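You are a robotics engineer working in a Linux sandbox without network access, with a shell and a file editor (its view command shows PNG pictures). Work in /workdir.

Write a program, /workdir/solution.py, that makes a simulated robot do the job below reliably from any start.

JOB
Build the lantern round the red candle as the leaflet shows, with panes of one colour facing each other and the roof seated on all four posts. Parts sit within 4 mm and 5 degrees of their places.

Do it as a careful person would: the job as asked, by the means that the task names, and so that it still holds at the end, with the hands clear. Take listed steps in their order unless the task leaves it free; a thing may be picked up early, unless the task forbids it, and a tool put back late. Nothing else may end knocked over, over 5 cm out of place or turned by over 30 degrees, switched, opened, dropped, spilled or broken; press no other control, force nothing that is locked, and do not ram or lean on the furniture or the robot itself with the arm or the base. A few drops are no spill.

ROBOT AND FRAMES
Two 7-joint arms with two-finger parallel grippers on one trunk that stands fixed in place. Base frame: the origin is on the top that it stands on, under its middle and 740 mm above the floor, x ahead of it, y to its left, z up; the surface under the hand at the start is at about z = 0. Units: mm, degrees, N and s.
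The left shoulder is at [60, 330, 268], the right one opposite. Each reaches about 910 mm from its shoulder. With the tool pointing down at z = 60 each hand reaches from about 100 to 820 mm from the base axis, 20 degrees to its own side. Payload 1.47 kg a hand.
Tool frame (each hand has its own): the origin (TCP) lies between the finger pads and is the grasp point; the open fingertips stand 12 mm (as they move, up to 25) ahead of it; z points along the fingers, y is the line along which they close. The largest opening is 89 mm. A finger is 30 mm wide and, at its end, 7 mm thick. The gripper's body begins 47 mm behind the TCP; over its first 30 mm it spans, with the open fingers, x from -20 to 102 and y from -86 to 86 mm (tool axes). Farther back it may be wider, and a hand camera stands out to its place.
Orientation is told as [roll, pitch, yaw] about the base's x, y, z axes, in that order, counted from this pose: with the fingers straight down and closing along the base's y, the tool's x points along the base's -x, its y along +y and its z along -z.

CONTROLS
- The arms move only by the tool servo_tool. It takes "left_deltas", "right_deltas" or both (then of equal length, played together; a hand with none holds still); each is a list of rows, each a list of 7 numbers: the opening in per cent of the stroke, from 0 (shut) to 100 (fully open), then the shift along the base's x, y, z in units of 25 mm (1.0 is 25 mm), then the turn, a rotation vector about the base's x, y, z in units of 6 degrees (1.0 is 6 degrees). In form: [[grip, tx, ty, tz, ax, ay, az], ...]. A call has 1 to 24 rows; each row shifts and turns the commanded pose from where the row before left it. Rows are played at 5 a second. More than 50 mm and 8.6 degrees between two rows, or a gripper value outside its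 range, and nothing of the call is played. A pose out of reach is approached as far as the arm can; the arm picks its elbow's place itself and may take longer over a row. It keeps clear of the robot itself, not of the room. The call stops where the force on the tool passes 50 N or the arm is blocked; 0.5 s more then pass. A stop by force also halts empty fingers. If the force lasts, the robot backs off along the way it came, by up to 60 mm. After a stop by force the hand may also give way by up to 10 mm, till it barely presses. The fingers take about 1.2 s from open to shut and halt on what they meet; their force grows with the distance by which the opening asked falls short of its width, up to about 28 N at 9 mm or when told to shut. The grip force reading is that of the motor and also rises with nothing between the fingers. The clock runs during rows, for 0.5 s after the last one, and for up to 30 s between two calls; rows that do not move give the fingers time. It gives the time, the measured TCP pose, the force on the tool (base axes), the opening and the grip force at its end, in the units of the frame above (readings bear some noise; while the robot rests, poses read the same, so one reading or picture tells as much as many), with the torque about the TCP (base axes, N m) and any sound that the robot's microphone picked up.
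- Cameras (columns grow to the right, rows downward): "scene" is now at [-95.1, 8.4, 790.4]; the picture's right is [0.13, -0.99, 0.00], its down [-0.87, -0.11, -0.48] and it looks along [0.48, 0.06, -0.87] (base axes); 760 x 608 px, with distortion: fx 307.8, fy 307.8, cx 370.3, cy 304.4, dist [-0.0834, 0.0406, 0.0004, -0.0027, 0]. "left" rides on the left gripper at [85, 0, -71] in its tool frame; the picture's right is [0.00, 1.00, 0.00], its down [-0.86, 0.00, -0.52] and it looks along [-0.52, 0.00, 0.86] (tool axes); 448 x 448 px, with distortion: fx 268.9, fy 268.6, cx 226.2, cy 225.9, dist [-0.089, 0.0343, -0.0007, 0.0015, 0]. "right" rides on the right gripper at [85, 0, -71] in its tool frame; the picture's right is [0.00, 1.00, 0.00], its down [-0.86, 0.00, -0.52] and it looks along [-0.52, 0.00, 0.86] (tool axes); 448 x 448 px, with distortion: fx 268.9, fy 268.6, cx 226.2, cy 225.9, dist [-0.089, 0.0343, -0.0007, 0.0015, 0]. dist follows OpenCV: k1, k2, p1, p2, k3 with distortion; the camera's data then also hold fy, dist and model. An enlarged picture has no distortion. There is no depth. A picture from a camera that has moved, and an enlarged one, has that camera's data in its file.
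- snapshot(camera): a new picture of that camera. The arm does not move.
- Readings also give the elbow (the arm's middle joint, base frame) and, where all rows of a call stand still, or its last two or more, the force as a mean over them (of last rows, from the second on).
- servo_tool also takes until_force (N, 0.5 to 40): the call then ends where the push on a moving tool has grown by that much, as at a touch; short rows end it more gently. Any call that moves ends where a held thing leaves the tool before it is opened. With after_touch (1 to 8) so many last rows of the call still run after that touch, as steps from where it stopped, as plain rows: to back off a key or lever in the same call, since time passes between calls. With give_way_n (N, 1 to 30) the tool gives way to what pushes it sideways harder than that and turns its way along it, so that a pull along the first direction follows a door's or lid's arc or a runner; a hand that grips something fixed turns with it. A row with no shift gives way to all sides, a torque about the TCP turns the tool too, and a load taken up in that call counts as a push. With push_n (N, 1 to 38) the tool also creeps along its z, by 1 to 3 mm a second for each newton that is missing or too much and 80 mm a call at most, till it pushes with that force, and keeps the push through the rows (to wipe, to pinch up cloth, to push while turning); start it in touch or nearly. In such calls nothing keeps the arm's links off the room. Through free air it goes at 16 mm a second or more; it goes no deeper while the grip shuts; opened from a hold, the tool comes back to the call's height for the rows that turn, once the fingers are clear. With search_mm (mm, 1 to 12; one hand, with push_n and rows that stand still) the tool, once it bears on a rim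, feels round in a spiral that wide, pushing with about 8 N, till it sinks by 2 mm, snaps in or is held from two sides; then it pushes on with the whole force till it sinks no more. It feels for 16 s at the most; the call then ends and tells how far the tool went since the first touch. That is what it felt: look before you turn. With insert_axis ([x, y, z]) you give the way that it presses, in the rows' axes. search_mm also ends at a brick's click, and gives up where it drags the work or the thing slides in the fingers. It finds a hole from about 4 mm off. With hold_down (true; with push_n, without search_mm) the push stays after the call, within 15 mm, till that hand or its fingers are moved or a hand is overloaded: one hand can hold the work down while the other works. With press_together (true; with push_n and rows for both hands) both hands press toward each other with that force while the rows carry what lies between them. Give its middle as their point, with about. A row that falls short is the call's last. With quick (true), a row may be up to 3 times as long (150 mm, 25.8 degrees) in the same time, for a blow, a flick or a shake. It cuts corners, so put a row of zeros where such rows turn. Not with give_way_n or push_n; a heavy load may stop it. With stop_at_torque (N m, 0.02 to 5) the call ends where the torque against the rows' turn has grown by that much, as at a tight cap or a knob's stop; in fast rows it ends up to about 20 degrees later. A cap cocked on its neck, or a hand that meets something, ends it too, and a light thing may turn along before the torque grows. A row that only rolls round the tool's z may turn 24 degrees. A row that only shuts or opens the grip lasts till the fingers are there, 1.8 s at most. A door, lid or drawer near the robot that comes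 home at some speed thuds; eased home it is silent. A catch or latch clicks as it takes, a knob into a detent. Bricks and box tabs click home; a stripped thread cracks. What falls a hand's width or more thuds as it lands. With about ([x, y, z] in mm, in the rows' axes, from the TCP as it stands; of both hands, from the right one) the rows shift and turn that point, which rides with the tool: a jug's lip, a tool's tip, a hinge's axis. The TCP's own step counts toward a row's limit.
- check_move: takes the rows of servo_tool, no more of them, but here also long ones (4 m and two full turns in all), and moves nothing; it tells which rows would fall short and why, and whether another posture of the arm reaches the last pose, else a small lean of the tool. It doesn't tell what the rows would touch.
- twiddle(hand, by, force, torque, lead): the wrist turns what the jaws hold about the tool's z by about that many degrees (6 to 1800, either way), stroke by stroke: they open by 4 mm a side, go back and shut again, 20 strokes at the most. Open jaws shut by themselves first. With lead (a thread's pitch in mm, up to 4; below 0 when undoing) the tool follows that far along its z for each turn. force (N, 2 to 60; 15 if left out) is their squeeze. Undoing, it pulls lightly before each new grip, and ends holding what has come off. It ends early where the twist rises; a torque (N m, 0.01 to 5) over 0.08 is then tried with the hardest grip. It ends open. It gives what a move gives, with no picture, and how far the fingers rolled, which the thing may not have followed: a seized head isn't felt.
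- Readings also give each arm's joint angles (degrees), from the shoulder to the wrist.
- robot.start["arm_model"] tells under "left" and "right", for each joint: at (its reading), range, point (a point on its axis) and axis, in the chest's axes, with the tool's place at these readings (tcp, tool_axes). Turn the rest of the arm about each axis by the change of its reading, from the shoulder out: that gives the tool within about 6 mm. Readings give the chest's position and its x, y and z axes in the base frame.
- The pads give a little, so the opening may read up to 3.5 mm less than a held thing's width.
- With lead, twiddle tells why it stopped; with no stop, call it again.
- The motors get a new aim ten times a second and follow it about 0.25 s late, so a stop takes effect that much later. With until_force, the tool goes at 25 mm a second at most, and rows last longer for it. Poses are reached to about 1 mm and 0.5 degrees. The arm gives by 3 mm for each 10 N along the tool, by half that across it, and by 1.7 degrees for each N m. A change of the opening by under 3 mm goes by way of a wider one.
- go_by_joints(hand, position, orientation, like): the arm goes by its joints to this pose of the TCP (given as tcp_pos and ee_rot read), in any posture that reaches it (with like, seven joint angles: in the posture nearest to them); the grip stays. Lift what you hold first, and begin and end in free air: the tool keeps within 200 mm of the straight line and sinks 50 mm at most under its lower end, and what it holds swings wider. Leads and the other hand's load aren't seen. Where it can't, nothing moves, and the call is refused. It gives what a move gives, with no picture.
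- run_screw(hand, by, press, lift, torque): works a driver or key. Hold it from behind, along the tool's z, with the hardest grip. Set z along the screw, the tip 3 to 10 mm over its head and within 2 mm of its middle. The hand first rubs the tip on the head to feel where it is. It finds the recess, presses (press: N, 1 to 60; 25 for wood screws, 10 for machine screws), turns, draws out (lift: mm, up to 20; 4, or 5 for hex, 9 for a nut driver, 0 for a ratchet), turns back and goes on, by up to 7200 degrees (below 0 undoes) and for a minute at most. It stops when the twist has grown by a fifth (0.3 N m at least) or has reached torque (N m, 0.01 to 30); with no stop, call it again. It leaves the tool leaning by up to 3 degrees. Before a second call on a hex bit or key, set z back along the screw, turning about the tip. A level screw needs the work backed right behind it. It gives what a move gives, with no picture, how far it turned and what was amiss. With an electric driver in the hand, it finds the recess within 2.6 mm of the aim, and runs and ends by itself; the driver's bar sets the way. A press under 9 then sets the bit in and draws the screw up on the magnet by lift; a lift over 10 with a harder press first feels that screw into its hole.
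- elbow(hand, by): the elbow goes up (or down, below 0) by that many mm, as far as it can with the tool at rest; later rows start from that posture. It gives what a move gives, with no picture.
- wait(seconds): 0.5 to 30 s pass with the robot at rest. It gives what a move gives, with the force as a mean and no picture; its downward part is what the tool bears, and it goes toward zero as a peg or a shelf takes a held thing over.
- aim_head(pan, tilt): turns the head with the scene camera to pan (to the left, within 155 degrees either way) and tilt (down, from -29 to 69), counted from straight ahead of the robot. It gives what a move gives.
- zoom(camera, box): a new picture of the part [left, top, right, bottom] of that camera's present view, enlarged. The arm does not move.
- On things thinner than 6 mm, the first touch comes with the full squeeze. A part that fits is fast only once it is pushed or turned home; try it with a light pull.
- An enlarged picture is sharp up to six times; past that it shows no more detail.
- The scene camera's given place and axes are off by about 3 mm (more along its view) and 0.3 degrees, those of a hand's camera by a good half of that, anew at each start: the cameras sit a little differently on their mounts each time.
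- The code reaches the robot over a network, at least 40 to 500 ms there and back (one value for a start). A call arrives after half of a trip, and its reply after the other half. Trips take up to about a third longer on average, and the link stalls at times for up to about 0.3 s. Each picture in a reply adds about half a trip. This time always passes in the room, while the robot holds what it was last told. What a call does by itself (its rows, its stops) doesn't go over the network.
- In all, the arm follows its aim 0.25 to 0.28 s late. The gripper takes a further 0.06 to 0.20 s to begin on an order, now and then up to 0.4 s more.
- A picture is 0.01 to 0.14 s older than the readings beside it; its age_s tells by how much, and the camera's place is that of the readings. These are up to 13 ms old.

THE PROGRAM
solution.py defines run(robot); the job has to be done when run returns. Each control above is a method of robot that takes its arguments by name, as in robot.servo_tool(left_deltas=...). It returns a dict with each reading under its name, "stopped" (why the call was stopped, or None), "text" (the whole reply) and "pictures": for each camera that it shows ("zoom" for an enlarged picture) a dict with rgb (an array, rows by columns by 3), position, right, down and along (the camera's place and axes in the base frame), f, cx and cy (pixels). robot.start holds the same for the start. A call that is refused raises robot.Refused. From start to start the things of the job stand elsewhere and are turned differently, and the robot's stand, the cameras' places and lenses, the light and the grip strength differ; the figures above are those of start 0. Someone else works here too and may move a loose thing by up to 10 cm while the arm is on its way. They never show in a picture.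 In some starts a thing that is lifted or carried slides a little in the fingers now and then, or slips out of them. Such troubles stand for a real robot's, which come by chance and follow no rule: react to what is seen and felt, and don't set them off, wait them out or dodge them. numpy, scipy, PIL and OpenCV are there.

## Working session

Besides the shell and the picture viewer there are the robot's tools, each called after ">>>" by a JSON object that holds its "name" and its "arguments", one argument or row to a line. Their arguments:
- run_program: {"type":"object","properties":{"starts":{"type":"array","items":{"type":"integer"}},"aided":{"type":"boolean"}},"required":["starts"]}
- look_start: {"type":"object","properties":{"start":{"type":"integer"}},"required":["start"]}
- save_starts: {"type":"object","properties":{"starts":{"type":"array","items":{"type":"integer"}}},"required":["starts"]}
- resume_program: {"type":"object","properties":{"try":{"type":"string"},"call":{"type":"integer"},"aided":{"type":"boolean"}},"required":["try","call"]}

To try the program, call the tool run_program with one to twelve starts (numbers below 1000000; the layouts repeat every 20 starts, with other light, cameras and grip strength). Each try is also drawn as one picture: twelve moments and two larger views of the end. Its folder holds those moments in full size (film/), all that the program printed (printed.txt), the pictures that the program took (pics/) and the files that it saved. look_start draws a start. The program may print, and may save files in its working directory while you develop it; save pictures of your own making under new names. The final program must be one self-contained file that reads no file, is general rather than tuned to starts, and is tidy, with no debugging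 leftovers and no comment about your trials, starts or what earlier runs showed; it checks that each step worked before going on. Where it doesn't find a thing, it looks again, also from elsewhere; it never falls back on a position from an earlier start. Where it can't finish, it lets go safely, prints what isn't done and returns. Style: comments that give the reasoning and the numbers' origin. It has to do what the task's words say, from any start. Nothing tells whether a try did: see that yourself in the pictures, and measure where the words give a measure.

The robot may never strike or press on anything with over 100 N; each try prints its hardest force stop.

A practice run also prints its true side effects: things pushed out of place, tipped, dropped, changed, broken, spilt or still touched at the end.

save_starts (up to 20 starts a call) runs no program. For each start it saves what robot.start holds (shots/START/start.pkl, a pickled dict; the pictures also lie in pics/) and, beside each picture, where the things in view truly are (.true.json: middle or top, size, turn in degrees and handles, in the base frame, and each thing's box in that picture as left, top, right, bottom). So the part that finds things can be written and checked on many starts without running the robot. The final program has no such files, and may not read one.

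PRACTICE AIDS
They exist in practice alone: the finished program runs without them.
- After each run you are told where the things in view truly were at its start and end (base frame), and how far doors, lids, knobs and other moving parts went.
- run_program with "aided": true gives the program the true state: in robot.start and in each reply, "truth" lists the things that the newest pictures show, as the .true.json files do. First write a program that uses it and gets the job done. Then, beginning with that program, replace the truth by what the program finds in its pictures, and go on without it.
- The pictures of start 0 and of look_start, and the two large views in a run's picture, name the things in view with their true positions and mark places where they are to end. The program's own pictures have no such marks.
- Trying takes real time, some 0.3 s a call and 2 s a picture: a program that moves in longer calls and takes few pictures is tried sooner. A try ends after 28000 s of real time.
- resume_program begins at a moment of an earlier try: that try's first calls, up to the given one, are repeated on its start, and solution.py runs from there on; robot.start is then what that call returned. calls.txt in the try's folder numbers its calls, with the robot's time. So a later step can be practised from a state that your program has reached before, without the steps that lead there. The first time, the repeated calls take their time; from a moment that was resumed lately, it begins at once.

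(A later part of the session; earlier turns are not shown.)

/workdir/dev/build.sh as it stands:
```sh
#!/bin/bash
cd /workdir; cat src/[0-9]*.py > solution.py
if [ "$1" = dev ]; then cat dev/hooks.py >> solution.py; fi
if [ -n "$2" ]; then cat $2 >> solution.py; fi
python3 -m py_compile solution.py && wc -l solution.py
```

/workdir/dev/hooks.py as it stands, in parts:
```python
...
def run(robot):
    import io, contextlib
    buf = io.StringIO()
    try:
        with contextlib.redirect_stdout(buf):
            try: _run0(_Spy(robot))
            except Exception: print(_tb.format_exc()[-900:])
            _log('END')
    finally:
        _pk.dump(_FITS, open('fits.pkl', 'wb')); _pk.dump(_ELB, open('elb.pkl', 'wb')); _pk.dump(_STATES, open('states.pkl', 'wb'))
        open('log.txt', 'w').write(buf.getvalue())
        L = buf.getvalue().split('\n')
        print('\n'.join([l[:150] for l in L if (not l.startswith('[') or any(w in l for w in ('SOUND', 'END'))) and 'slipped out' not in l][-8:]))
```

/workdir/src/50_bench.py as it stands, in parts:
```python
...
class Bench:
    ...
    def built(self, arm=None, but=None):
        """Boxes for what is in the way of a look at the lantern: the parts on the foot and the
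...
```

>>> {"name": "run_program", "arguments": {
  "starts": [0,4,7,16,17,19]
}}

```text
start 0: the program ran to its end; ended at 45 s after 33 calls; force stops 0; side effects: none; picture: runs/034_start0/film.png
truly, at the start (base frame, mm): lantern foot middle [403.0, 62.0, 12.0], turned 44.0 degrees; pillar candle middle [526.0, 364.0, 40.0], turned -100.0 degrees; grooved post middle [361.0, 383.0, 83.0], turned 60.0 degrees; grooved post middle [333.0, 336.0, 83.0], turned 150.0 degrees; grooved post middle [306.0, 288.0, 83.0], turned -30.0 degrees; grooved post middle [279.0, 240.0, 83.0], turned 150.0 degrees; amber pane middle [438.0, -84.0, 68.0], turned -5.0 degrees; frosted pane middle [434.0, -128.0, 68.0], turned -5.0 degrees; amber pane middle [427.0, -215.0, 68.0], turned -5.0 degrees; frosted pane middle [431.0, -168.0, 68.0], turned -5.0 degrees; lantern roof middle [182.0, -219.0, 33.0], turned 86.0 degrees; post block middle [320.0, 312.0, 15.0], turned -120.0 degrees; pane block middle [433.0, -148.0, 15.0], turned -95.0 degrees; leaflet middle [621.0, 87.0, 133.0], turned -92.0 degrees; wooden lid middle [638.0, 470.0, 79.0], turned -96.0 degrees; candle middle [638.0, 470.0, 40.0], turned -96.0 degrees
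truly, at the end (base frame, mm): lantern foot middle [403.0, 62.0, 12.0], turned 44.0 degrees; pillar candle middle [526.0, 364.0, 40.0], turned -100.0 degrees; grooved post middle [361.0, 383.0, 83.0], turned 60.0 degrees; grooved post middle [333.0, 336.0, 83.0], turned 150.0 degrees; grooved post middle [306.0, 288.0, 83.0], turned -30.0 degrees; grooved post middle [279.0, 240.0, 83.0], turned 150.0 degrees; amber pane middle [438.0, -84.0, 68.0], turned -5.0 degrees; frosted pane middle [434.0, -128.0, 68.0], turned -5.0 degrees; amber pane middle [427.0, -215.0, 68.0], turned -5.0 degrees; frosted pane middle [431.0, -168.0, 68.0], turned -5.0 degrees; lantern roof middle [182.0, -219.0, 33.0], turned 86.0 degrees; post block middle [320.0, 312.0, 15.0], turned -120.0 degrees; wooden lid middle [638.0, 470.0, 79.0], turned -96.0 degrees
candle . . . . .
roof . . . . . . . . . . .

start 4: the program ran to its end; ended at 93 s after 85 calls; force stops 0; side effects: none; picture: runs/034_start4/film.png
truly, at the start (base frame, mm): lantern foot middle [403.0, -181.0, 12.0], turned -95.0 degrees; pillar candle middle [142.0, -218.0, 40.0], turned -9.0 degrees; grooved post middle [369.0, 185.0, 83.0], turned 76.0 degrees; grooved post middle [356.0, 132.0, 83.0], turned 166.0 degrees; grooved post middle [343.0, 78.0, 83.0], turned -14.0 degrees; grooved post middle [330.0, 25.0, 83.0], turned 166.0 degrees; amber pane middle [408.0, -356.0, 68.0], turned -4.0 degrees; frosted pane middle [404.0, -400.0, 68.0], turned -4.0 degrees; amber pane middle [398.0, -487.0, 68.0], turned -4.0 degrees; frosted pane middle [401.0, -440.0, 68.0], turned -4.0 degrees; leaflet middle [614.0, -184.0, 133.0], turned -92.0 degrees; post block middle [350.0, 105.0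, 15.0], turned -104.0 degrees; pane block middle [403.0, -420.0, 15.0], turned -94.0 degrees; wooden lid middle [638.0, 220.0, 79.0], turned -96.0 degrees; candle middle [638.0, 220.0, 40.0], turned -96.0 degrees; wooden lid middle [663.0, 315.0, 79.0], turned -82.0 degrees
truly, at the end (base frame, mm): lantern foot middle [403.0, -181.0, 12.0], turned -95.0 degrees; pillar candle middle [142.0, -218.0, 40.0], turned -9.0 degrees; grooved post middle [369.0, 185.0, 83.0], turned 76.0 degrees; grooved post middle [356.0, 132.0, 83.0], turned 166.0 degrees; grooved post middle [343.0, 78.0, 83.0], turned -14.0 degrees; grooved post middle [330.0, 25.0, 83.0], turned 166.0 degrees; amber pane middle [408.0, -356.0, 68.0], turned -4.0 degrees; frosted pane middle [404.0, -400.0, 68.0], turned -4.0 degrees; amber pane middle [398.0, -487.0, 68.0], turned -4.0 degrees; frosted pane middle [401.0, -440.0, 68.0], turned -4.0 degrees; lantern roof middle [167.0, -483.0, 33.0], turned 127.0 degrees; pane block middle [403.0, -420.0, 15.0], turned -94.0 degrees
candle . . . . . . . . . . . . .
roof . . . . . . . (93,-553)rL t12 c631 n1 (164,-583)rL t22 c682 n1 .

start 7: the program ran to its end; ended at 47 s after 37 calls; force stops 0; side effects: none; picture: runs/034_start7/film.png
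truly, at the start (base frame, mm): lantern foot middle [220.0, 72.0, 12.0], turned 35.0 degrees; pillar candle middle [205.0, 274.0, 40.0], turned -90.0 degrees; grooved post middle [308.0, 376.0, 83.0], turned 116.0 degrees; grooved post middle [332.0, 327.0, 83.0], turned -154.0 degrees; grooved post middle [355.0, 277.0, 83.0], turned 26.0 degrees; grooved post middle [379.0, 227.0, 83.0], turned -154.0 degrees; amber pane middle [336.0, -116.0, 68.0], turned -12.0 degrees; frosted pane middle [327.0, -159.0, 68.0], turned -12.0 degrees; amber pane middle [308.0, -245.0, 68.0], turned -12.0 degrees; frosted pane middle [318.0, -199.0, 68.0], turned -12.0 degrees; lantern roof middle [147.0, -194.0, 33.0], turned -174.0 degrees; leaflet middle [537.0, 50.0, 133.0], turned -90.0 degrees; pane block middle [323.0, -179.0, 15.0], turned -102.0 degrees; post block middle [344.0, 302.0, 15.0], turned -64.0 degrees; wooden lid middle [538.0, 470.0, 79.0], turned -96.0 degrees; candle middle [538.0, 470.0, 40.0], turned -96.0 degrees
truly, at the end (base frame, mm): lantern foot middle [220.0, 72.0, 12.0], turned 35.0 degrees; pillar candle middle [205.0, 274.0, 40.0], turned -90.0 degrees; grooved post middle [308.0, 376.0, 83.0], turned 116.0 degrees; grooved post middle [332.0, 327.0, 83.0], turned -154.0 degrees; grooved post middle [355.0, 277.0, 83.0], turned 26.0 degrees; grooved post middle [379.0, 227.0, 83.0], turned -154.0 degrees; amber pane middle [336.0, -116.0, 68.0], turned -12.0 degrees; frosted pane middle [327.0, -159.0, 68.0], turned -12.0 degrees; amber pane middle [308.0, -245.0, 68.0], turned -12.0 degrees; frosted pane middle [318.0, -199.0, 68.0], turned -12.0 degrees; lantern roof middle [147.0, -194.0, 33.0], turned -174.0 degrees; wooden lid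 middle [538.0, 470.0, 79.0], turned -96.0 degrees; post block middle [344.0, 302.0, 15.0], turned -64.0 degrees; wooden lid middle [563.0, 565.0, 79.0], turned -82.0 degrees; candle middle [538.0, 470.0, 40.0], turned -96.0 degrees; candle middle [563.0, 565.0, 40.0], turned -82.0 degrees
candle . (254,293)lL t30 c356 n1 . . . . . (203,372)lL t15 c351 n2 . .
roof . . . . .

start 16: the program ran to its end; ended at 60 s after 54 calls; force stops 0; side effects: none; picture: runs/034_start16/film.png
truly, at the start (base frame, mm): lantern foot middle [315.0, 70.0, 12.0], turned 58.0 degrees; pillar candle middle [98.0, 210.0, 40.0], turned 43.0 degrees; grooved post middle [326.0, 432.0, 83.0], turned 96.0 degrees; grooved post middle [332.0, 377.0, 83.0], turned -174.0 degrees; grooved post middle [338.0, 323.0, 83.0], turned 6.0 degrees; grooved post middle [344.0, 268.0, 83.0], turned -174.0 degrees; amber pane middle [448.0, -113.0, 68.0], turned 1.0 degrees; frosted pane middle [449.0, -157.0, 68.0], turned 1.0 degrees; amber pane middle [450.0, -245.0, 68.0], turned 1.0 degrees; frosted pane middle [449.0, -197.0, 68.0], turned 1.0 degrees; lantern roof middle [251.0, -230.0, 33.0], turned -12.0 degrees; leaflet middle [558.0, 182.0, 133.0], turned -86.0 degrees; wooden lid middle [638.0, 520.0, 79.0], turned -96.0 degrees; candle middle [638.0, 520.0, 40.0], turned -96.0 degrees; pane block middle [449.0, -177.0, 15.0], turned -89.0 degrees; post block middle [335.0, 350.0, 15.0], turned -84.0 degrees
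truly, at the end (base frame, mm): lantern foot middle [315.0, 70.0, 12.0], turned 58.0 degrees; pillar candle middle [98.0, 210.0, 40.0], turned 43.0 degrees; grooved post middle [326.0, 432.0, 83.0], turned 96.0 degrees; grooved post middle [332.0, 377.0, 83.0], turned -174.0 degrees; grooved post middle [338.0, 323.0, 83.0], turned 6.0 degrees; grooved post middle [344.0, 268.0, 83.0], turned -174.0 degrees; amber pane middle [448.0, -113.0, 68.0], turned 1.0 degrees; frosted pane middle [449.0, -157.0, 68.0], turned 1.0 degrees; amber pane middle [450.0, -245.0, 68.0], turned 1.0 degrees; frosted pane middle [449.0, -197.0, 68.0], turned 1.0 degrees; lantern roof middle [251.0, -230.0, 33.0], turned -12.0 degrees; post block middle [335.0, 350.0, 15.0], turned -84.0 degrees; wooden lid middle [638.0, 520.0, 79.0], turned -96.0 degrees
candle . . . . . . . . . . .
roof . . . . . . . . . . .

start 17: the program ran to its end; ended at 70 s after 45 calls; force stops 0; side effects: none; picture: runs/034_start17/film.png
truly, at the start (base frame, mm): lantern foot middle [81.0, 148.0, 12.0], turned 156.0 degrees; pillar candle middle [238.0, -108.0, 40.0], turned -97.0 degrees; grooved post middle [244.0, 152.0, 83.0], turned 123.0 degrees; grooved post middle [274.0, 106.0, 83.0], turned -147.0 degrees; grooved post middle [304.0, 60.0, 83.0], turned 33.0 degrees; grooved post middle [335.0, 14.0, 83.0], turned -147.0 degrees; amber pane middle [361.0, -119.0, 68.0], turned 23.0 degrees; frosted pane middle [379.0, -160.0, 68.0], turned 23.0 degrees; amber pane middle [413.0, -240.0, 68.0], turned 23.0 degrees; frosted pane middle [395.0, -197.0, 68.0], turned 23.0 degrees; lantern roof middle [279.0, -397.0, 33.0], turned -162.0 degrees; pane block middle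 [387.0, -178.0, 15.0], turned -67.0 degrees; leaflet middle [587.0, -50.0, 133.0], turned -90.0 degrees; post block middle [289.0, 83.0, 15.0], turned -57.0 degrees; wooden lid middle [588.0, 370.0, 79.0], turned -96.0 degrees
truly, at the end (base frame, mm): lantern foot middle [81.0, 148.0, 12.0], turned 156.0 degrees; pillar candle middle [238.0, -108.0, 40.0], turned -97.0 degrees; grooved post middle [244.0, 152.0, 83.0], turned 123.0 degrees; grooved post middle [274.0, 106.0, 83.0], turned -147.0 degrees; grooved post middle [304.0, 60.0, 83.0], turned 33.0 degrees; grooved post middle [335.0, 14.0, 83.0], turned -147.0 degrees; amber pane middle [361.0, -119.0, 68.0], turned 23.0 degrees; frosted pane middle [379.0, -160.0, 68.0], turned 23.0 degrees; amber pane middle [413.0, -240.0, 68.0], turned 23.0 degrees; frosted pane middle [395.0, -197.0, 68.0], turned 23.0 degrees; lantern roof middle [279.0, -397.0, 33.0], turned -162.0 degrees; wooden lid middle [588.0, 370.0, 79.0], turned -96.0 degrees; wooden lid middle [613.0, 465.0, 79.0], turned -82.0 degrees; candle middle [588.0, 370.0, 40.0], turned -96.0 degrees
candle . . . . . . . . . . . .
roof . . . . . . . . . . . . . .

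start 19: the program ran to its end; ended at 38 s after 98 calls; force stops 0; side effects: none; picture: runs/034_start19/film.png
truly, at the start (base frame, mm): lantern foot middle [224.0, 42.0, 12.0], turned 18.0 degrees; pillar candle middle [-65.0, 79.0, 40.0], turned 78.0 degrees; grooved post middle [197.0, 345.0, 83.0], turned 96.0 degrees; grooved post middle [203.0, 290.0, 83.0], turned -174.0 degrees; grooved post middle [208.0, 235.0, 83.0], turned 6.0 degrees; grooved post middle [214.0, 180.0, 83.0], turned -174.0 degrees; amber pane middle [251.0, -204.0, 68.0], turned 0.0 degrees; frosted pane middle [251.0, -248.0, 68.0], turned 0.0 degrees; amber pane middle [252.0, -336.0, 68.0], turned 0.0 degrees; frosted pane middle [251.0, -289.0, 68.0], turned 0.0 degrees; lantern roof middle [24.0, -168.0, 33.0], turned -141.0 degrees; leaflet middle [431.0, 22.0, 133.0], turned -89.0 degrees; pane block middle [251.0, -269.0, 15.0], turned -90.0 degrees; post block middle [206.0, 263.0, 15.0], turned -84.0 degrees; wooden lid middle [438.0, 420.0, 79.0], turned -96.0 degrees; candle middle [438.0, 420.0, 40.0], turned -96.0 degrees
truly, at the end (base frame, mm): lantern foot middle [224.0, 42.0, 12.0], turned 18.0 degrees; pillar candle middle [-65.0, 79.0, 40.0], turned 78.0 degrees; grooved post middle [197.0, 345.0, 83.0], turned 96.0 degrees; grooved post middle [203.0, 290.0, 83.0], turned -174.0 degrees; grooved post middle [208.0, 235.0, 83.0], turned 6.0 degrees; grooved post middle [214.0, 180.0, 83.0], turned -174.0 degrees; amber pane middle [251.0, -204.0, 68.0], turned 0.0 degrees; frosted pane middle [251.0, -248.0, 68.0], turned 0.0 degrees; amber pane middle [252.0, -336.0, 68.0], turned 0.0 degrees; frosted pane middle [251.0,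 -289.0, 68.0], turned 0.0 degrees; lantern roof middle [24.0, -168.0, 33.0], turned -141.0 degrees; wooden lid middle [438.0, 420.0, 79.0], turned -96.0 degrees; wooden lid middle [463.0, 515.0, 79.0], turned -82.0 degrees; candle middle [438.0, 420.0, 40.0], turned -96.0 degrees; candle middle [463.0, 515.0, 40.0], turned -82.0 degrees; pane block middle [251.0, -269.0, 15.0], turned -90.0 degrees
candle . . (-46,131)lL t0 c116 n36 . .
roof . .
```

```bash
cd /workdir
dev/build.sh dev
```

```text
2405 solution.py
```

>>> {"name": "run_program", "arguments": {
  "starts": [40,41,43,44,45,46,47,49,50,51]
}}

```text
start 40: the program ran to its end; ended at 880 s after 550 calls; force stops 0; side effects: none; picture: runs/035_start40/film.png
truly, at the start (base frame, mm): lantern foot middle [403.0, 62.0, 12.0], turned 44.0 degrees; pillar candle middle [526.0, 364.0, 40.0], turned -100.0 degrees; grooved post middle [361.0, 383.0, 83.0], turned 60.0 degrees; grooved post middle [333.0, 336.0, 83.0], turned 150.0 degrees; grooved post middle [306.0, 288.0, 83.0], turned -30.0 degrees; grooved post middle [279.0, 240.0, 83.0], turned 150.0 degrees; amber pane middle [438.0, -84.0, 68.0], turned -5.0 degrees; frosted pane middle [434.0, -128.0, 68.0], turned -5.0 degrees; amber pane middle [427.0, -215.0, 68.0], turned -5.0 degrees; frosted pane middle [431.0, -168.0, 68.0], turned -5.0 degrees; lantern roof middle [182.0, -219.0, 33.0], turned 86.0 degrees; pane block middle [433.0, -148.0, 15.0], turned -95.0 degrees; post block middle [320.0, 312.0, 15.0], turned -120.0 degrees; leaflet middle [621.0, 87.0, 133.0], turned -92.0 degrees; wooden lid middle [638.0, 470.0, 79.0], turned -96.0 degrees
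truly, at the end (base frame, mm): lantern foot middle [403.0, 62.0, 12.0], turned 44.0 degrees; pillar candle middle [403.0, 62.0, 56.0], turned -112.0 degrees; grooved post middle [402.0, -7.0, 83.0], turned 44.0 degrees; grooved post middle [404.0, 130.0, 83.0], turned -135.0 degrees; grooved post middle [335.0, 63.0, 83.0], turned -45.0 degrees; grooved post middle [471.0, 60.0, 83.0], turned 134.0 degrees; amber pane middle [437.0, 96.0, 84.0], turned -46.0 degrees; frosted pane middle [370.0, 97.0, 84.0], turned 44.0 degrees; amber pane middle [368.0, 29.0, 84.0], turned -46.0 degrees; frosted pane middle [436.0, 26.0, 84.0], turned 44.0 degrees; lantern roof middle [403.0, 61.0, 181.0], turned -45.0 degrees; post block middle [320.0, 312.0, 15.0], turned -120.0 degrees; wooden lid middle [638.0, 470.0, 79.0], turned -96.0 degrees
The lantern is built.
[550   880] END

start 41: the program ran to its end; ended at 727 s after 517 calls; force stops 0; side effects: none; picture: runs/035_start41/film.png
truly, at the start (base frame, mm): lantern foot middle [238.0, -70.0, 12.0], turned -34.0 degrees; pillar candle middle [258.0, 91.0, 40.0], turned 104.0 degrees; grooved post middle [416.0, 308.0, 83.0], turned 95.0 degrees; grooved post middle [421.0, 254.0, 83.0], turned -175.0 degrees; grooved post middle [426.0, 199.0, 83.0], turned 5.0 degrees; grooved post middle [431.0, 144.0, 83.0], turned -175.0 degrees; amber pane middle [430.0, -264.0, 68.0], turned 5.0 degrees; frosted pane middle [434.0, -308.0, 68.0], turned 5.0 degrees; amber pane middle [442.0, -396.0, 68.0], turned 5.0 degrees; frosted pane middle [438.0, -348.0, 68.0], turned 5.0 degrees; lantern roof middle [213.0, -287.0, 33.0], turned 56.0 degrees; leaflet middle [623.0, -19.0, 133.0], turned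 -93.0 degrees; post block middle [424.0, 226.0, 15.0], turned -85.0 degrees; pane block middle [436.0, -328.0, 15.0], turned -85.0 degrees; wooden lid middle [638.0, 370.0, 79.0], turned -96.0 degrees; candle middle [638.0, 370.0, 40.0], turned -96.0 degrees
truly, at the end (base frame, mm): lantern foot middle [238.0, -70.0, 12.0], turned -34.0 degrees; pillar candle middle [237.0, -70.0, 56.0], turned 99.0 degrees; grooved post middle [251.0, -136.0, 83.0], turned 56.0 degrees; grooved post middle [225.0, -3.0, 83.0], turned -124.0 degrees; grooved post middle [171.0, -83.0, 83.0], turned -34.0 degrees; grooved post middle [304.0, -57.0, 83.0], turned 146.0 degrees; amber pane middle [210.0, -110.0, 84.0], turned -34.0 degrees; frosted pane middle [198.0, -42.0, 84.0], turned 57.0 degrees; amber pane middle [264.0, -29.0, 84.0], turned -34.0 degrees; lantern roof middle [237.0, -70.0, 181.0], turned 56.0 degrees; pane block middle [436.0, -328.0, 15.0], turned -85.0 degrees; wooden lid middle [638.0, 370.0, 79.0], turned -96.0 degrees; post block middle [424.0, 226.0, 15.0], turned -85.0 degrees
The lantern is built.
[517   727] END

start 43: the program ran to its end; ended at 725 s after 518 calls; force stops 0; side effects: none; picture: runs/035_start43/film.png
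truly, at the start (base frame, mm): lantern foot middle [413.0, 142.0, 12.0], turned -2.0 degrees; pillar candle middle [266.0, 159.0, 40.0], turned 131.0 degrees; grooved post middle [361.0, 465.0, 83.0], turned 109.0 degrees; grooved post middle [379.0, 413.0, 83.0], turned -161.0 degrees; grooved post middle [397.0, 361.0, 83.0], turned 19.0 degrees; grooved post middle [416.0, 309.0, 83.0], turned -161.0 degrees; amber pane middle [452.0, -109.0, 68.0], turned -1.0 degrees; frosted pane middle [451.0, -153.0, 68.0], turned -1.0 degrees; amber pane middle [449.0, -241.0, 68.0], turned -1.0 degrees; frosted pane middle [450.0, -194.0, 68.0], turned -1.0 degrees; lantern roof middle [194.0, 5.0, 33.0], turned -150.0 degrees; pane block middle [451.0, -173.0, 15.0], turned -91.0 degrees; leaflet middle [632.0, 111.0, 133.0], turned -90.0 degrees; post block middle [388.0, 387.0, 15.0], turned -71.0 degrees; wooden lid middle [638.0, 520.0, 79.0], turned -96.0 degrees; candle middle [638.0, 520.0, 40.0], turned -96.0 degrees
truly, at the end (base frame, mm): lantern foot middle [413.0, 142.0, 12.0], turned -2.0 degrees; pillar candle middle [412.0, 141.0, 56.0], turned 128.0 degrees; grooved post middle [460.0, 93.0, 83.0], turned 89.0 degrees; grooved post middle [366.0, 192.0, 83.0], turned -91.0 degrees; grooved post middle [363.0, 95.0, 83.0], turned -1.0 degrees; grooved post middle [462.0, 189.0, 83.0], turned 178.0 degrees; frosted pane middle [365.0, 144.0, 84.0], turned 88.0 degrees; lantern roof middle [413.0, 142.0, 181.0], turned 178.0 degrees; post block middle [388.0, 387.0, 15.0], turned -71.0 degrees; wooden lid middle [638.0, 520.0, 79.0], turned -96.0 degrees
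The lantern is built.
[518   725] END

start 44: the program ran to its end; ended at 959 s after 557 calls; force stops 0; side effects: none; picture: runs/035_start44/film.png
truly, at the start (base frame, mm): lantern foot middle [403.0, -181.0, 12.0], turned -95.0 degrees; pillar candle middle [142.0, -218.0, 40.0], turned -9.0 degrees; grooved post middle [369.0, 185.0, 83.0], turned 76.0 degrees; grooved post middle [356.0, 132.0, 83.0], turned 166.0 degrees; grooved post middle [343.0, 78.0, 83.0], turned -14.0 degrees; grooved post middle [330.0, 25.0, 83.0], turned 166.0 degrees; amber pane middle [408.0, -356.0, 68.0], turned -4.0 degrees; frosted pane middle [404.0, -400.0, 68.0], turned -4.0 degrees; amber pane middle [398.0, -487.0, 68.0], turned -4.0 degrees; frosted pane middle [401.0, -440.0, 68.0], turned -4.0 degrees; pane block middle [403.0, -420.0, 15.0], turned -94.0 degrees; leaflet middle [614.0, -184.0, 133.0], turned -92.0 degrees; post block middle [350.0, 105.0, 15.0], turned -104.0 degrees; wooden lid middle [638.0, 220.0, 79.0], turned -96.0 degrees; candle middle [638.0, 220.0, 40.0], turned -96.0 degrees; wooden lid middle [663.0, 315.0, 79.0], turned -82.0 degrees
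truly, at the end (base frame, mm): lantern foot middle [403.0, -181.0, 12.0], turned -95.0 degrees; pillar candle middle [404.0, -181.0, 56.0], turned -8.0 degrees; grooved post middle [447.0, -233.0, 83.0], turned 85.0 degrees; grooved post middle [359.0, -129.0, 83.0], turned -95.0 degrees; grooved post middle [351.0, -225.0, 83.0], turned -5.0 degrees; grooved post middle [455.0, -137.0, 83.0], turned 175.0 degrees; amber pane middle [407.0, -133.0, 84.0], turned -5.0 degrees; frosted pane middle [355.0, -177.0, 84.0], turned 85.0 degrees; amber pane middle [399.0, -229.0, 84.0], turned -5.0 degrees; lantern roof middle [404.0, -182.0, 181.0], turned 85.0 degrees; pane block middle [403.0, -420.0, 15.0], turned -94.0 degrees
The lantern is built.
[557   959] END

start 45: the program ran to its end; ended at 656 s after 477 calls; force stops 0; side effects: none; picture: runs/035_start45/film.png
truly, at the start (base frame, mm): lantern foot middle [348.0, 14.0, 12.0], turned 6.0 degrees; pillar candle middle [257.0, 243.0, 40.0], turned -4.0 degrees; grooved post middle [344.0, 288.0, 83.0], turned 127.0 degrees; grooved post middle [377.0, 244.0, 83.0], turned -143.0 degrees; grooved post middle [410.0, 200.0, 83.0], turned 37.0 degrees; grooved post middle [444.0, 157.0, 83.0], turned -143.0 degrees; amber pane middle [454.0, -205.0, 68.0], turned 0.0 degrees; frosted pane middle [454.0, -249.0, 68.0], turned 0.0 degrees; amber pane middle [453.0, -337.0, 68.0], turned 0.0 degrees; frosted pane middle [453.0, -289.0, 68.0], turned 0.0 degrees; lantern roof middle [163.0, -101.0, 33.0], turned 40.0 degrees; pane block middle [454.0, -269.0, 15.0], turned -90.0 degrees; post block middle [394.0, 222.0, 15.0], turned -53.0 degrees; leaflet middle [626.0, -14.0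, 133.0], turned -90.0 degrees; wooden lid middle [638.0, 420.0, 79.0], turned -96.0 degrees; candle middle [638.0, 420.0, 40.0], turned -96.0 degrees
truly, at the end (base frame, mm): lantern foot middle [348.0, 14.0, 12.0], turned 6.0 degrees; pillar candle middle [348.0, 14.0, 56.0], turned 8.0 degrees; grooved post middle [401.0, -29.0, 83.0], turned 96.0 degrees; grooved post middle [296.0, 56.0, 83.0], turned -84.0 degrees; grooved post middle [306.0, -39.0, 83.0], turned 6.0 degrees; grooved post middle [391.0, 67.0, 83.0], turned -174.0 degrees; frosted pane middle [301.0, 8.0, 84.0], turned 96.0 degrees; lantern roof middle [348.0, 14.0, 181.0], turned 6.0 degrees; pane block middle [454.0, -269.0, 15.0], turned -91.0 degrees; wooden lid middle [638.0, 420.0, 79.0], turned -96.0 degrees; post block middle [394.0, 222.0, 15.0], turned -53.0 degrees
The lantern is built.
[477   656] END

start 46: the program ran to its end; ended at 846 s after 519 calls; force stops 0; side effects: none; picture: runs/035_start46/film.png
truly, at the start (base frame, mm): lantern foot middle [357.0, 42.0, 12.0], turned 171.0 degrees; pillar candle middle [191.0, 126.0, 40.0], turned 150.0 degrees; grooved post middle [370.0, 356.0, 83.0], turned 109.0 degrees; grooved post middle [388.0, 304.0, 83.0], turned -161.0 degrees; grooved post middle [406.0, 252.0, 83.0], turned 19.0 degrees; grooved post middle [424.0, 200.0, 83.0], turned -161.0 degrees; amber pane middle [387.0, -222.0, 68.0], turned 1.0 degrees; frosted pane middle [388.0, -266.0, 68.0], turned 1.0 degrees; amber pane middle [389.0, -354.0, 68.0], turned 1.0 degrees; frosted pane middle [388.0, -307.0, 68.0], turned 1.0 degrees; lantern roof middle [211.0, -219.0, 33.0], turned 125.0 degrees; post block middle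 [397.0, 278.0, 15.0], turned -71.0 degrees; pane block middle [388.0, -286.0, 15.0], turned -89.0 degrees; leaflet middle [609.0, 55.0, 133.0], turned -91.0 degrees; wooden lid middle [638.0, 420.0, 79.0], turned -96.0 degrees; candle middle [638.0, 420.0, 40.0], turned -96.0 degrees
truly, at the end (base frame, mm): lantern foot middle [357.0, 42.0, 12.0], turned 171.0 degrees; pillar candle middle [357.0, 42.0, 56.0], turned 141.0 degrees; grooved post middle [397.0, -12.0, 83.0], turned 81.0 degrees; grooved post middle [317.0, 97.0, 83.0], turned -98.0 degrees; grooved post middle [302.0, 2.0, 83.0], turned -9.0 degrees; grooved post middle [411.0, 82.0, 83.0], turned 172.0 degrees; frosted pane middle [310.0, 49.0, 84.0], turned 81.0 degrees; frosted pane middle [405.0, 35.0, 84.0], turned 81.0 degrees; lantern roof middle [356.0, 42.0, 181.0], turned 81.0 degrees; pane block middle [388.0, -286.0, 15.0], turned -89.0 degrees; post block middle [397.0, 278.0, 15.0], turned -71.0 degrees; wooden lid middle [638.0, 420.0, 79.0], turned -96.0 degrees
The lantern is built.
[519   846] END

start 47: the program ran to its end; ended at 837 s after 518 calls; force stops 0; side effects: none; picture: runs/035_start47/film.png
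truly, at the start (base frame, mm): lantern foot middle [220.0, 72.0, 12.0], turned 35.0 degrees; pillar candle middle [205.0, 274.0, 40.0], turned -90.0 degrees; grooved post middle [308.0, 376.0, 83.0], turned 116.0 degrees; grooved post middle [332.0, 326.0, 83.0], turned -154.0 degrees; grooved post middle [355.0, 277.0, 83.0], turned 26.0 degrees; grooved post middle [379.0, 227.0, 83.0], turned -154.0 degrees; amber pane middle [336.0, -116.0, 68.0], turned -12.0 degrees; frosted pane middle [327.0, -159.0, 68.0], turned -12.0 degrees; amber pane middle [308.0, -245.0, 68.0], turned -12.0 degrees; frosted pane middle [318.0, -199.0, 68.0], turned -12.0 degrees; lantern roof middle [147.0, -194.0, 33.0], turned -174.0 degrees; leaflet middle [537.0, 50.0, 133.0], turned -90.0 degrees; pane block middle [323.0, -179.0, 15.0], turned -102.0 degrees; post block middle [344.0, 302.0, 15.0], turned -64.0 degrees; wooden lid middle [538.0, 470.0, 79.0], turned -96.0 degrees; candle middle [538.0, 470.0, 40.0], turned -96.0 degrees
truly, at the end (base frame, mm): lantern foot middle [220.0, 72.0, 12.0], turned 35.0 degrees; pillar candle middle [220.0, 71.0, 56.0], turned -85.0 degrees; grooved post middle [153.0, 84.0, 83.0], turned -55.0 degrees; grooved post middle [286.0, 59.0, 83.0], turned 125.0 degrees; grooved post middle [207.0, 5.0, 83.0], turned 35.0 degrees; grooved post middle [232.0, 139.0, 83.0], turned -145.0 degrees; amber pane middle [180.0, 45.0, 84.0], turned -55.0 degrees; frosted pane middle [193.0, 111.0, 84.0], turned 35.0 degrees; amber pane middle [259.0, 99.0, 84.0], turned -55.0 degrees; lantern roof middle [219.0, 71.0, 181.0], turned 125.0 degrees; wooden lid middle [538.0, 470.0, 79.0], turned -96.0 degrees; post block middle [344.0, 302.0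, 15.0], turned -64.0 degrees; wooden lid middle [563.0, 565.0, 79.0], turned -82.0 degrees; candle middle [538.0, 470.0, 40.0], turned -96.0 degrees; candle middle [563.0, 565.0, 40.0], turned -82.0 degrees
The lantern is built.
[518   837] END

start 49: the program ran to its end; ended at 741 s after 511 calls; force stops 0; side effects: none; picture: runs/035_start49/film.png
truly, at the start (base frame, mm): lantern foot middle [339.0, 34.0, 12.0], turned -14.0 degrees; pillar candle middle [100.0, 93.0, 40.0], turned 11.0 degrees; grooved post middle [297.0, 371.0, 83.0], turned 88.0 degrees; grooved post middle [295.0, 316.0, 83.0], turned 178.0 degrees; grooved post middle [293.0, 261.0, 83.0], turned -2.0 degrees; grooved post middle [291.0, 206.0, 83.0], turned 178.0 degrees; amber pane middle [374.0, -145.0, 68.0], turned 1.0 degrees; frosted pane middle [374.0, -189.0, 68.0], turned 1.0 degrees; amber pane middle [376.0, -277.0, 68.0], turned 1.0 degrees; frosted pane middle [375.0, -230.0, 68.0], turned 1.0 degrees; lantern roof middle [179.0, -187.0, 33.0], turned 3.0 degrees; leaflet middle [555.0, -19.0, 133.0], turned -93.0 degrees; pane block middle [375.0, -210.0, 15.0], turned -89.0 degrees; post block middle [294.0, 288.0, 15.0], turned -92.0 degrees; wooden lid middle [588.0, 420.0, 79.0], turned -96.0 degrees; candle middle [588.0, 420.0, 40.0], turned -96.0 degrees
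truly, at the end (base frame, mm): lantern foot middle [339.0, 34.0, 12.0], turned -14.0 degrees; pillar candle middle [339.0, 34.0, 56.0], turned 4.0 degrees; grooved post middle [373.0, -25.0, 83.0], turned 76.0 degrees; grooved post middle [304.0, 92.0, 83.0], turned -104.0 degrees; grooved post middle [280.0, -2.0, 83.0], turned -14.0 degrees; grooved post middle [397.0, 69.0, 83.0], turned 166.0 degrees; amber pane middle [326.0, -13.0, 84.0], turned -14.0 degrees; frosted pane middle [292.0, 45.0, 84.0], turned 76.0 degrees; lantern roof middle [338.0, 35.0, 181.0], turned 76.0 degrees; wooden lid middle [588.0, 420.0, 79.0], turned -96.0 degrees; post block middle [294.0, 288.0, 15.0], turned -92.0 degrees; wooden lid middle [613.0, 515.0, 79.0], turned -82.0 degrees; candle middle [588.0, 420.0, 40.0], turned -96.0 degrees; pane block middle [374.0, -209.0, 15.0], turned -89.0 degrees
The lantern is built.
[511   741] END

start 50: the program ran to its end; ended at 799 s after 551 calls; force stops 0; side effects: none; picture: runs/035_start50/film.png
truly, at the start (base frame, mm): lantern foot middle [287.0, 91.0, 12.0], turned 99.0 degrees; pillar candle middle [427.0, 141.0, 40.0], turned 4.0 degrees; grooved post middle [472.0, 465.0, 83.0], turned 64.0 degrees; grooved post middle [447.0, 416.0, 83.0], turned 154.0 degrees; grooved post middle [423.0, 366.0, 83.0], turned -26.0 degrees; grooved post middle [399.0, 317.0, 83.0], turned 154.0 degrees; amber pane middle [460.0, 26.0, 68.0], turned 3.0 degrees; frosted pane middle [462.0, -18.0, 68.0], turned 3.0 degrees; amber pane middle [466.0, -106.0, 68.0], turned 3.0 degrees; frosted pane middle [464.0, -58.0, 68.0], turned 3.0 degrees; lantern roof middle [296.0, -135.0, 33.0], turned 178.0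 degrees; leaflet middle [637.0, 100.0, 133.0], turned -90.0 degrees; pane block middle [463.0, -38.0, 15.0], turned -87.0 degrees; wooden lid middle [638.0, 520.0, 79.0], turned -96.0 degrees; post block middle [435.0, 391.0, 15.0], turned -116.0 degrees; candle middle [638.0, 520.0, 40.0], turned -96.0 degrees
truly, at the end (base frame, mm): lantern foot middle [287.0, 91.0, 12.0], turned 99.0 degrees; pillar candle middle [287.0, 92.0, 56.0], turned 12.0 degrees; grooved post middle [232.0, 132.0, 83.0], turned -81.0 degrees; grooved post middle [341.0, 51.0, 83.0], turned 99.0 degrees; grooved post middle [246.0, 37.0, 83.0], turned 9.0 degrees; grooved post middle [327.0, 146.0, 83.0], turned -171.0 degrees; amber pane middle [280.0, 139.0, 84.0], turned 8.0 degrees; frosted pane middle [334.0, 98.0, 84.0], turned 99.0 degrees; frosted pane middle [239.0, 85.0, 84.0], turned 99.0 degrees; lantern roof middle [287.0, 92.0, 181.0], turned -171.0 degrees; post block middle [435.0, 391.0, 15.0], turned -116.0 degrees; wooden lid middle [638.0, 520.0, 79.0], turned -96.0 degrees
Trouble: the roof isn't where it was.
The lantern is built.
[551   799] END

start 51: the program ran to its end; ended at 896 s after 546 calls; force stops 0; side effects: none; picture: runs/035_start51/film.png
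truly, at the start (base frame, mm): lantern foot middle [342.0, 32.0, 12.0], turned 77.0 degrees; pillar candle middle [210.0, 29.0, 40.0], turned -71.0 degrees; grooved post middle [432.0, 367.0, 83.0], turned 71.0 degrees; grooved post middle [414.0, 315.0, 83.0], turned 161.0 degrees; grooved post middle [397.0, 263.0, 83.0], turned -19.0 degrees; grooved post middle [379.0, 211.0, 83.0], turned 161.0 degrees; amber pane middle [462.0, -178.0, 68.0], turned -3.0 degrees; frosted pane middle [460.0, -222.0, 68.0], turned -3.0 degrees; amber pane middle [456.0, -310.0, 68.0], turned -3.0 degrees; frosted pane middle [458.0, -262.0, 68.0], turned -3.0 degrees; lantern roof middle [196.0, -191.0, 33.0], turned -54.0 degrees; post block middle [405.0, 289.0, 15.0], turned -109.0 degrees; leaflet middle [601.0, 82.0, 133.0], turned -91.0 degrees; pane block middle [459.0, -242.0, 15.0], turned -93.0 degrees; wooden lid middle [638.0, 420.0, 79.0], turned -96.0 degrees; candle middle [638.0, 420.0, 40.0], turned -96.0 degrees
truly, at the end (base frame, mm): lantern foot middle [342.0, 32.0, 12.0], turned 77.0 degrees; pillar candle middle [341.0, 32.0, 56.0], turned -82.0 degrees; grooved post middle [306.0, 90.0, 83.0], turned -103.0 degrees; grooved post middle [378.0, -25.0, 83.0], turned 77.0 degrees; grooved post middle [284.0, -4.0, 83.0], turned -12.0 degrees; grooved post middle [399.0, 68.0, 83.0], turned 167.0 degrees; amber pane middle [332.0, -15.0, 84.0], turned -13.0 degrees; frosted pane middle [295.0, 43.0, 84.0], turned 77.0 degrees; frosted pane middle [388.0, 22.0, 84.0], turned 77.0 degrees; lantern roof middle [342.0, 32.0, 181.0], turned -103.0 degrees; post block middle [406.0, 289.0, 15.0], turned -109.0 degrees; wooden lid middle [638.0, 420.0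, 79.0], turned -96.0 degrees; pane block middle [459.0, -242.0, 15.0], turned -93.0 degrees
[229   347] SOUND heard: thud
The lantern is built.
[546   896] END
```

```bash
cd /workdir
grep -B22 -A12 "SOUND" runs/035_start51/log.txt | cut -c1-190; for d in runs/035_*; do echo "${d##*start}: miss $(grep -c ' miss ' $d/log.txt) enterF $(grep -c 'enter False' $d/log.txt) sdF $(grep -c 'set_down False' $d/log.txt) str $(grep -c straighten $d/log.txt) chk $(grep -c chk $d/log.txt) stow $(grep -c '>> stow' $d/log.txt)"; done
```

```text
[200   298]   hold [ 0.6  -0.32 15.86 -0.18  0.15  0.22] w 17.9
[201   298]   fit <genexpr> foot s0.92 n178 d [-0.02 -0.35  0.   -0.   -0.   -0.11] at [341.6  32.7   0. ] 77.1
[201   298]   fit <genexpr> foot s0.92 n178 d [-0.03 -0.35  0.   -0.   -0.   -0.11] at [341.6  32.7   0. ] 77.1
[204   304]   enter True [ 0.41 -0.21 -4.34] F [ 0.9 -1.1  0. ]
[205   308]   set_down True [0.1  0.62 0.06] F [ 0.1 -0.3  0.5]
[205   308]   let go post top at [376.93 -24.51 158.06] on foot [-47.85 -47.26 158.06] tilt 0.1 F [ 0.1 -0.3  0.5]
[208   312]   fit is_seated post s0.99 n114 d [-0.59 -0.87  0.41  0.14 -0.01 -0.06] at [378.3 -25.6 158.4] 77.0
[209   312]   fit sight_post post s0.92 n72 d [-0.01  0.39 -0.26 -0.15 -0.02  0.03] at [378.  -25.5 158.2] 77.1
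[209   312]   seated True
[209   312] @state
[209   312] >> fetch_post
[214   318]   fit <genexpr> post block s0.93 n172 d [-0.43  0.45 -0.    0.    0.    0.09] at [405.3 289.1  -0. ] 71.6
[214   318]   fit <genexpr> post block s0.93 n172 d [-0.43  0.46 -0.    0.    0.    0.09] at [405.3 289.1  -0. ] 71.6
[215   318]   fit sight_post post s0.87 n180 d [-0.02 -0.77  0.16  0.32  0.02  0.56] at [432.  367.2 158.2] 72.2
[216   318]   plan left cost 26 [(array([432., 367., 227.]), 252, 'tilt 0'), (array([432., 367., 142.]), 252, 'tilt 0'), (array([306.,  90., 142.]), 77, 'tilt 0')]
[219   323]   fit sight_post post s0.84 n80 d [-0.29 -0.16 -0.49 -0.08 -0.18 -0.62] at [432.1 366.9 157.7] 71.6
[221   326]   fit sight_post post s0.92 n76 d [-0.47 -0.32 -0.32 -0.14  0.46 -0.66] at [432.2 366.6 157.8] 71.5
[222   330]   feel grasp False lowest 125.98 off [ 0.32 -0.44 -0.13] F [ 0.8  0.4 -0.9]
[223   331]   feel grasp False lowest 119.23 off [0.82 0.16 0.17] F [-0.4 -0.7  0.5]
[226   338]   weigh 0.28 post
[226   338] @state
[229   347] STOP stopped in row 11 (left hand): the held thing left the tool; the commanded pose is now the measured one
[229   347] SOUND heard: thud
[229   347]   SLIP at [310.7  97.2 319.8] w 0.1
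Trouble: the post has slipped out of the fingers.
[229   347] >> back_off
[230   347] @state
[230   347] >> find_stray
[230   347] >> scout 210
[241   360] ELBOW left
[247   367] ELBOW left
[249   369] ELBOW left
[250   369]   fit pick_out post s0.90 n602 d [-0.    0.37 -0.09 -0.18  0.09 -1.47] at [389.9  -5.6  32.7] 106.0
[250   369]   fit pick_out post s0.27 n589 d [ 3.19 -1.37 -7.15  0.78  3.3   7.83] at [367.3 187.9  73.8] 64.4
[250   369]   fit pick_out post s0.24 n613 d [-0.22 -7.26  4.68 -0.45  3.61 -0.04] at [373.8 165.4  85.9] 66.2
40: miss 3 enterF 0 sdF 0 str 2 chk 0 stow 0
41: miss 4 enterF 0 sdF 0 str 2 chk 0 stow 0
43: miss 2 enterF 0 sdF 0 str 1 chk 0 stow 0
44: miss 2 enterF 0 sdF 0 str 0 chk 0 stow 0
45: miss 1 enterF 0 sdF 0 str 0 chk 0 stow 0
46: miss 6 enterF 1 sdF 0 str 0 chk 0 stow 0
47: miss 4 enterF 0 sdF 0 str 0 chk 0 stow 0
49: miss 0 enterF 0 sdF 0 str 0 chk 0 stow 0
50: miss 2 enterF 0 sdF 0 str 2 chk 0 stow 0
51: miss 2 enterF 0 sdF 0 str 0 chk 0 stow 0
```

```bash
cd /workdir; for s in 40 41 43 50; do echo == $s; grep -B7 -A7 ">> straighten" runs/035_start$s/log.txt | grep "post\|straighten\|let go" | cut -c1-130 | awk '{k=$1 $2; if(k!=p||$0~/straighten/){if(l)print l}; l=$0; p=k} END{print l}'; done; grep -B14 -A10 "enter False" runs/035_start46/log.txt | cut -c1-150
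```

```text
== 40
[487   778]   fit <genexpr> post s0.92 n85 d [-0.66 -0.29 -0.01  0.18  0.39  0.36] at [402.2  -7.2 158. ] 44.5
[488   778]   fit <genexpr> post s0.92 n137 d [-0.35 -4.68 -0.05  2.06  0.78 -0.39] at [475.   63.3 158. ] 133.8
[489   778]   fit <genexpr> post s0.93 n131 d [-5.32 -0.35  0.06 -0.65 -2.28  0.52] at [408.1 133.1 158.1] -135.3
[490   778]   fit <genexpr> post s0.90 n84 d [-0.59 -0.28 -0.02  0.67 -0.58 -0.55] at [335.   62.5 158. ] -46.4
[490   778] >> straighten
[495   786]   fit <genexpr> post s0.89 n70 d [ 0.15 -4.22  0.1  -0.06  0.23  0.01] at [474.3  63.2 158.1] 134.2
[501   800]   fit <genexpr> post s0.90 n72 d [ 0.3   0.59 -0.1  -1.14  0.26 -0.27] at [470.8  60.  157.9] 133.9
[501   800] >> straighten
[506   803]   fit <genexpr> post s0.90 n72 d [-1.08 -0.28 -0.05  0.15  0.99 -0.17] at [405.  130.1 158. ] -136.0
== 41
[463   649]   fit <genexpr> post s0.88 n83 d [0.47 0.09 0.03 0.08 0.36 0.87] at [ 249.2 -136.1  158. ] 57.0
[464   649]   fit <genexpr> post s0.91 n151 d [-0.26 -3.56 -0.05  1.64  0.9  -0.94] at [304.7 -53.9 157.9] 145.2
[465   649]   fit <genexpr> post s0.93 n128 d [-3.6  -0.03  0.03 -0.54 -1.57  0.82] at [224.7  -0.3 158. ] -123.0
[466   649]   fit <genexpr> post s0.89 n82 d [ 0.14 -0.29 -0.06  0.86 -0.6  -1.07] at [169.2 -83.4 157.9] -34.9
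[466   649] >> straighten
[470   652]   fit <genexpr> post s0.83 n70 d [-0.45 -3.29  0.11 -0.32 -0.12 -0.64] at [304.6 -54.4 158.1] 145.5
[476   663]   fit <genexpr> post s0.89 n70 d [-0.4   0.12 -0.23 -1.1   0.03 -0.35] at [302.7 -57.2 157.8] 145.8
[476   663] >> straighten
[480   664]   fit <genexpr> post s0.86 n70 d [-0.07  0.01 -0.12 -0.11  1.31  0.43] at [223.1  -3.  157.9] -123.4
== 43
[308   416]   fit <genexpr> post s0.96 n80 d [-4.64 -0.84  0.15  0.18 -0.65  0.14] at [360.   96.1 158.1] -1.4
[309   416]   fit <genexpr> post s0.93 n111 d [-0.79 -0.06  0.12  0.09 -0.16  0.14] at [460.7  93.5 158.1] 88.6
[309   416] >> straighten
[313   418]   fit <genexpr> post s0.91 n94 d [-4.33 -0.83 -0.05  0.14 -1.74  0.08] at [360.2  95.9 157.9] -1.5
[319   431]   fit <genexpr> post s0.94 n98 d [-0.05 -0.64  0.04  0.13 -0.03 -0.23] at [364.5  96.  158. ] -1.8
== 50
[468   690]   fit <genexpr> post s0.91 n87 d [-0.1  -4.84  0.03  1.82  0.13  1.16] at [247.4  31.8 158. ] 10.0
[469   690]   fit <genexpr> post s0.78 n153 d [-4.88 -0.26 -0.14  0.6  -0.82  0.36] at [342.6  46.6 157.9] 99.2
[470   690]   fit <genexpr> post s0.90 n133 d [-0.34  0.26 -0.02 -1.3  -0.63 -0.75] at [327.2 146.1 158. ] -171.9
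[471   690]   fit <genexpr> post s0.84 n84 d [-0.21 -0.35 -0.04  0.89 -0.42 -0.81] at [231.6 131.6 158. ] -81.9
[471   690] >> straighten
[477   696]   fit <genexpr> post s0.92 n70 d [ 0.06 -4.07  0.11  0.05 -0.19 -0.02] at [247.3  32.6 158.1] 8.8
[483   709]   fit <genexpr> post s0.92 n72 d [-0.09  0.85  0.04 -1.29 -0.15  0.76] at [246.4  37.5 158. ] 9.6
[483   709] >> straighten
[487   711]   fit <genexpr> post s0.90 n72 d [-0.16  0.06  0.06 -0.08  1.66  0.33] at [341.5  51.6 158.1] 99.2
[234   363]   fit check_hold post s0.85 n129 d [ 0.23  0.47  0.06 -0.12 -0.35  0.03] at [396.6  -9.5 336.6] 81.5
[234   363]   hold [-1.09 -0.23 15.59 -0.35  0.02  0.03] w 18.0
[235   363]   fit <genexpr> foot s0.99 n188 d [ 0.05  0.83 -0.   -0.   -0.   -0.06] at [355.8  42.8  -0. ] 81.5
[235   363]   fit <genexpr> foot s0.99 n188 d [ 0.05  0.83 -0.   -0.   -0.   -0.06] at [355.8  42.8  -0. ] 81.5
[238   374]   felt [-1.09 -0.23 15.64]
[240   374]   fit check_hold post s0.89 n124 d [ 0.15  1.09  0.04 -1.05  0.2   0.01] at [396.2 -12.6 180.4] 81.6
[240   374]   hold [-0.01 -0.37 15.69 -0.15  1.08  0.04] w 18.0
[241   374]   fit <genexpr> foot s0.91 n152 d [-0.08  0.09  0.   -0.   -0.   -0.04] at [355.7  42.7   0. ] 81.4
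[241   374]   fit <genexpr> foot s0.91 n152 d [-0.08  0.09  0.   -0.   -0.   -0.04] at [355.7  42.7   0. ] 81.4
[245   382]   miss [ 0.59 -0.59] z -0.12 aim [0. 0.]
[249   388]   miss [-0.34 -0.9 ] z -0.42 aim [-0.1  0.2]
[253   394]   miss [-0.37  0.82] z -0.42 aim [-0.1  0.3]
[257   401]   miss [ 0.46 -0.88] z -0.52 aim [0.  0.1]
[261   407]   miss [-0.23 -0.11] z -0.62 aim [0.  0.2]
[262   408]   enter False [-0.54  0.38  2.78] F [-0.1  0.6 -0.7]
[266   418]   felt [-0.01 -0.37 15.52]
[268   418]   fit check_hold post s0.74 n131 d [-0.67 -2.03  0.04  3.7  -0.07  0.04] at [398.1 -13.1 181.1] 81.3
[268   418]   hold [-2.04  0.3  15.6  -0.21 -2.62  0.08] w 18.0
[269   418]   fit <genexpr> foot s0.96 n185 d [-0.06 -0.58  0.   -0.   -0.    0.03] at [356.2  42.5   0. ] 81.5
[269   418]   fit <genexpr> foot s0.96 n185 d [-0.06 -0.58  0.   -0.   -0.    0.03] at [356.2  42.5   0. ] 81.5
[273   426]   enter True [-0.39 -0.39 -5.12] F [0.2 0.8 0.3]
[274   430]   set_down True [ 0.2  -0.33 -0.21] F [-0.6 -0.7 -0.4]
[274   430]   let go post top at [396.2  -11.83 157.79] on foot [-47.83 -47.6  157.79] tilt 0.3 F [-0.6 -0.7 -0.4]
[277   434]   fit is_seated post s0.89 n114 d [ 0.18 -0.49  0.55 -0.06  0.02 -0.34] at [397.1 -12.  158.6] 81.1
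[278   434]   fit sight_post post s0.86 n72 d [ 0.    0.4  -0.02  0.   -0.11 -0.03] at [396.7 -11.9 158.5] 81.1
```

```bash
cd /workdir
sed -i "s/ and 'slipped out' not in l\]/]/" dev/hooks.py; dev/build.sh dev
```

```text
2405 solution.py
```

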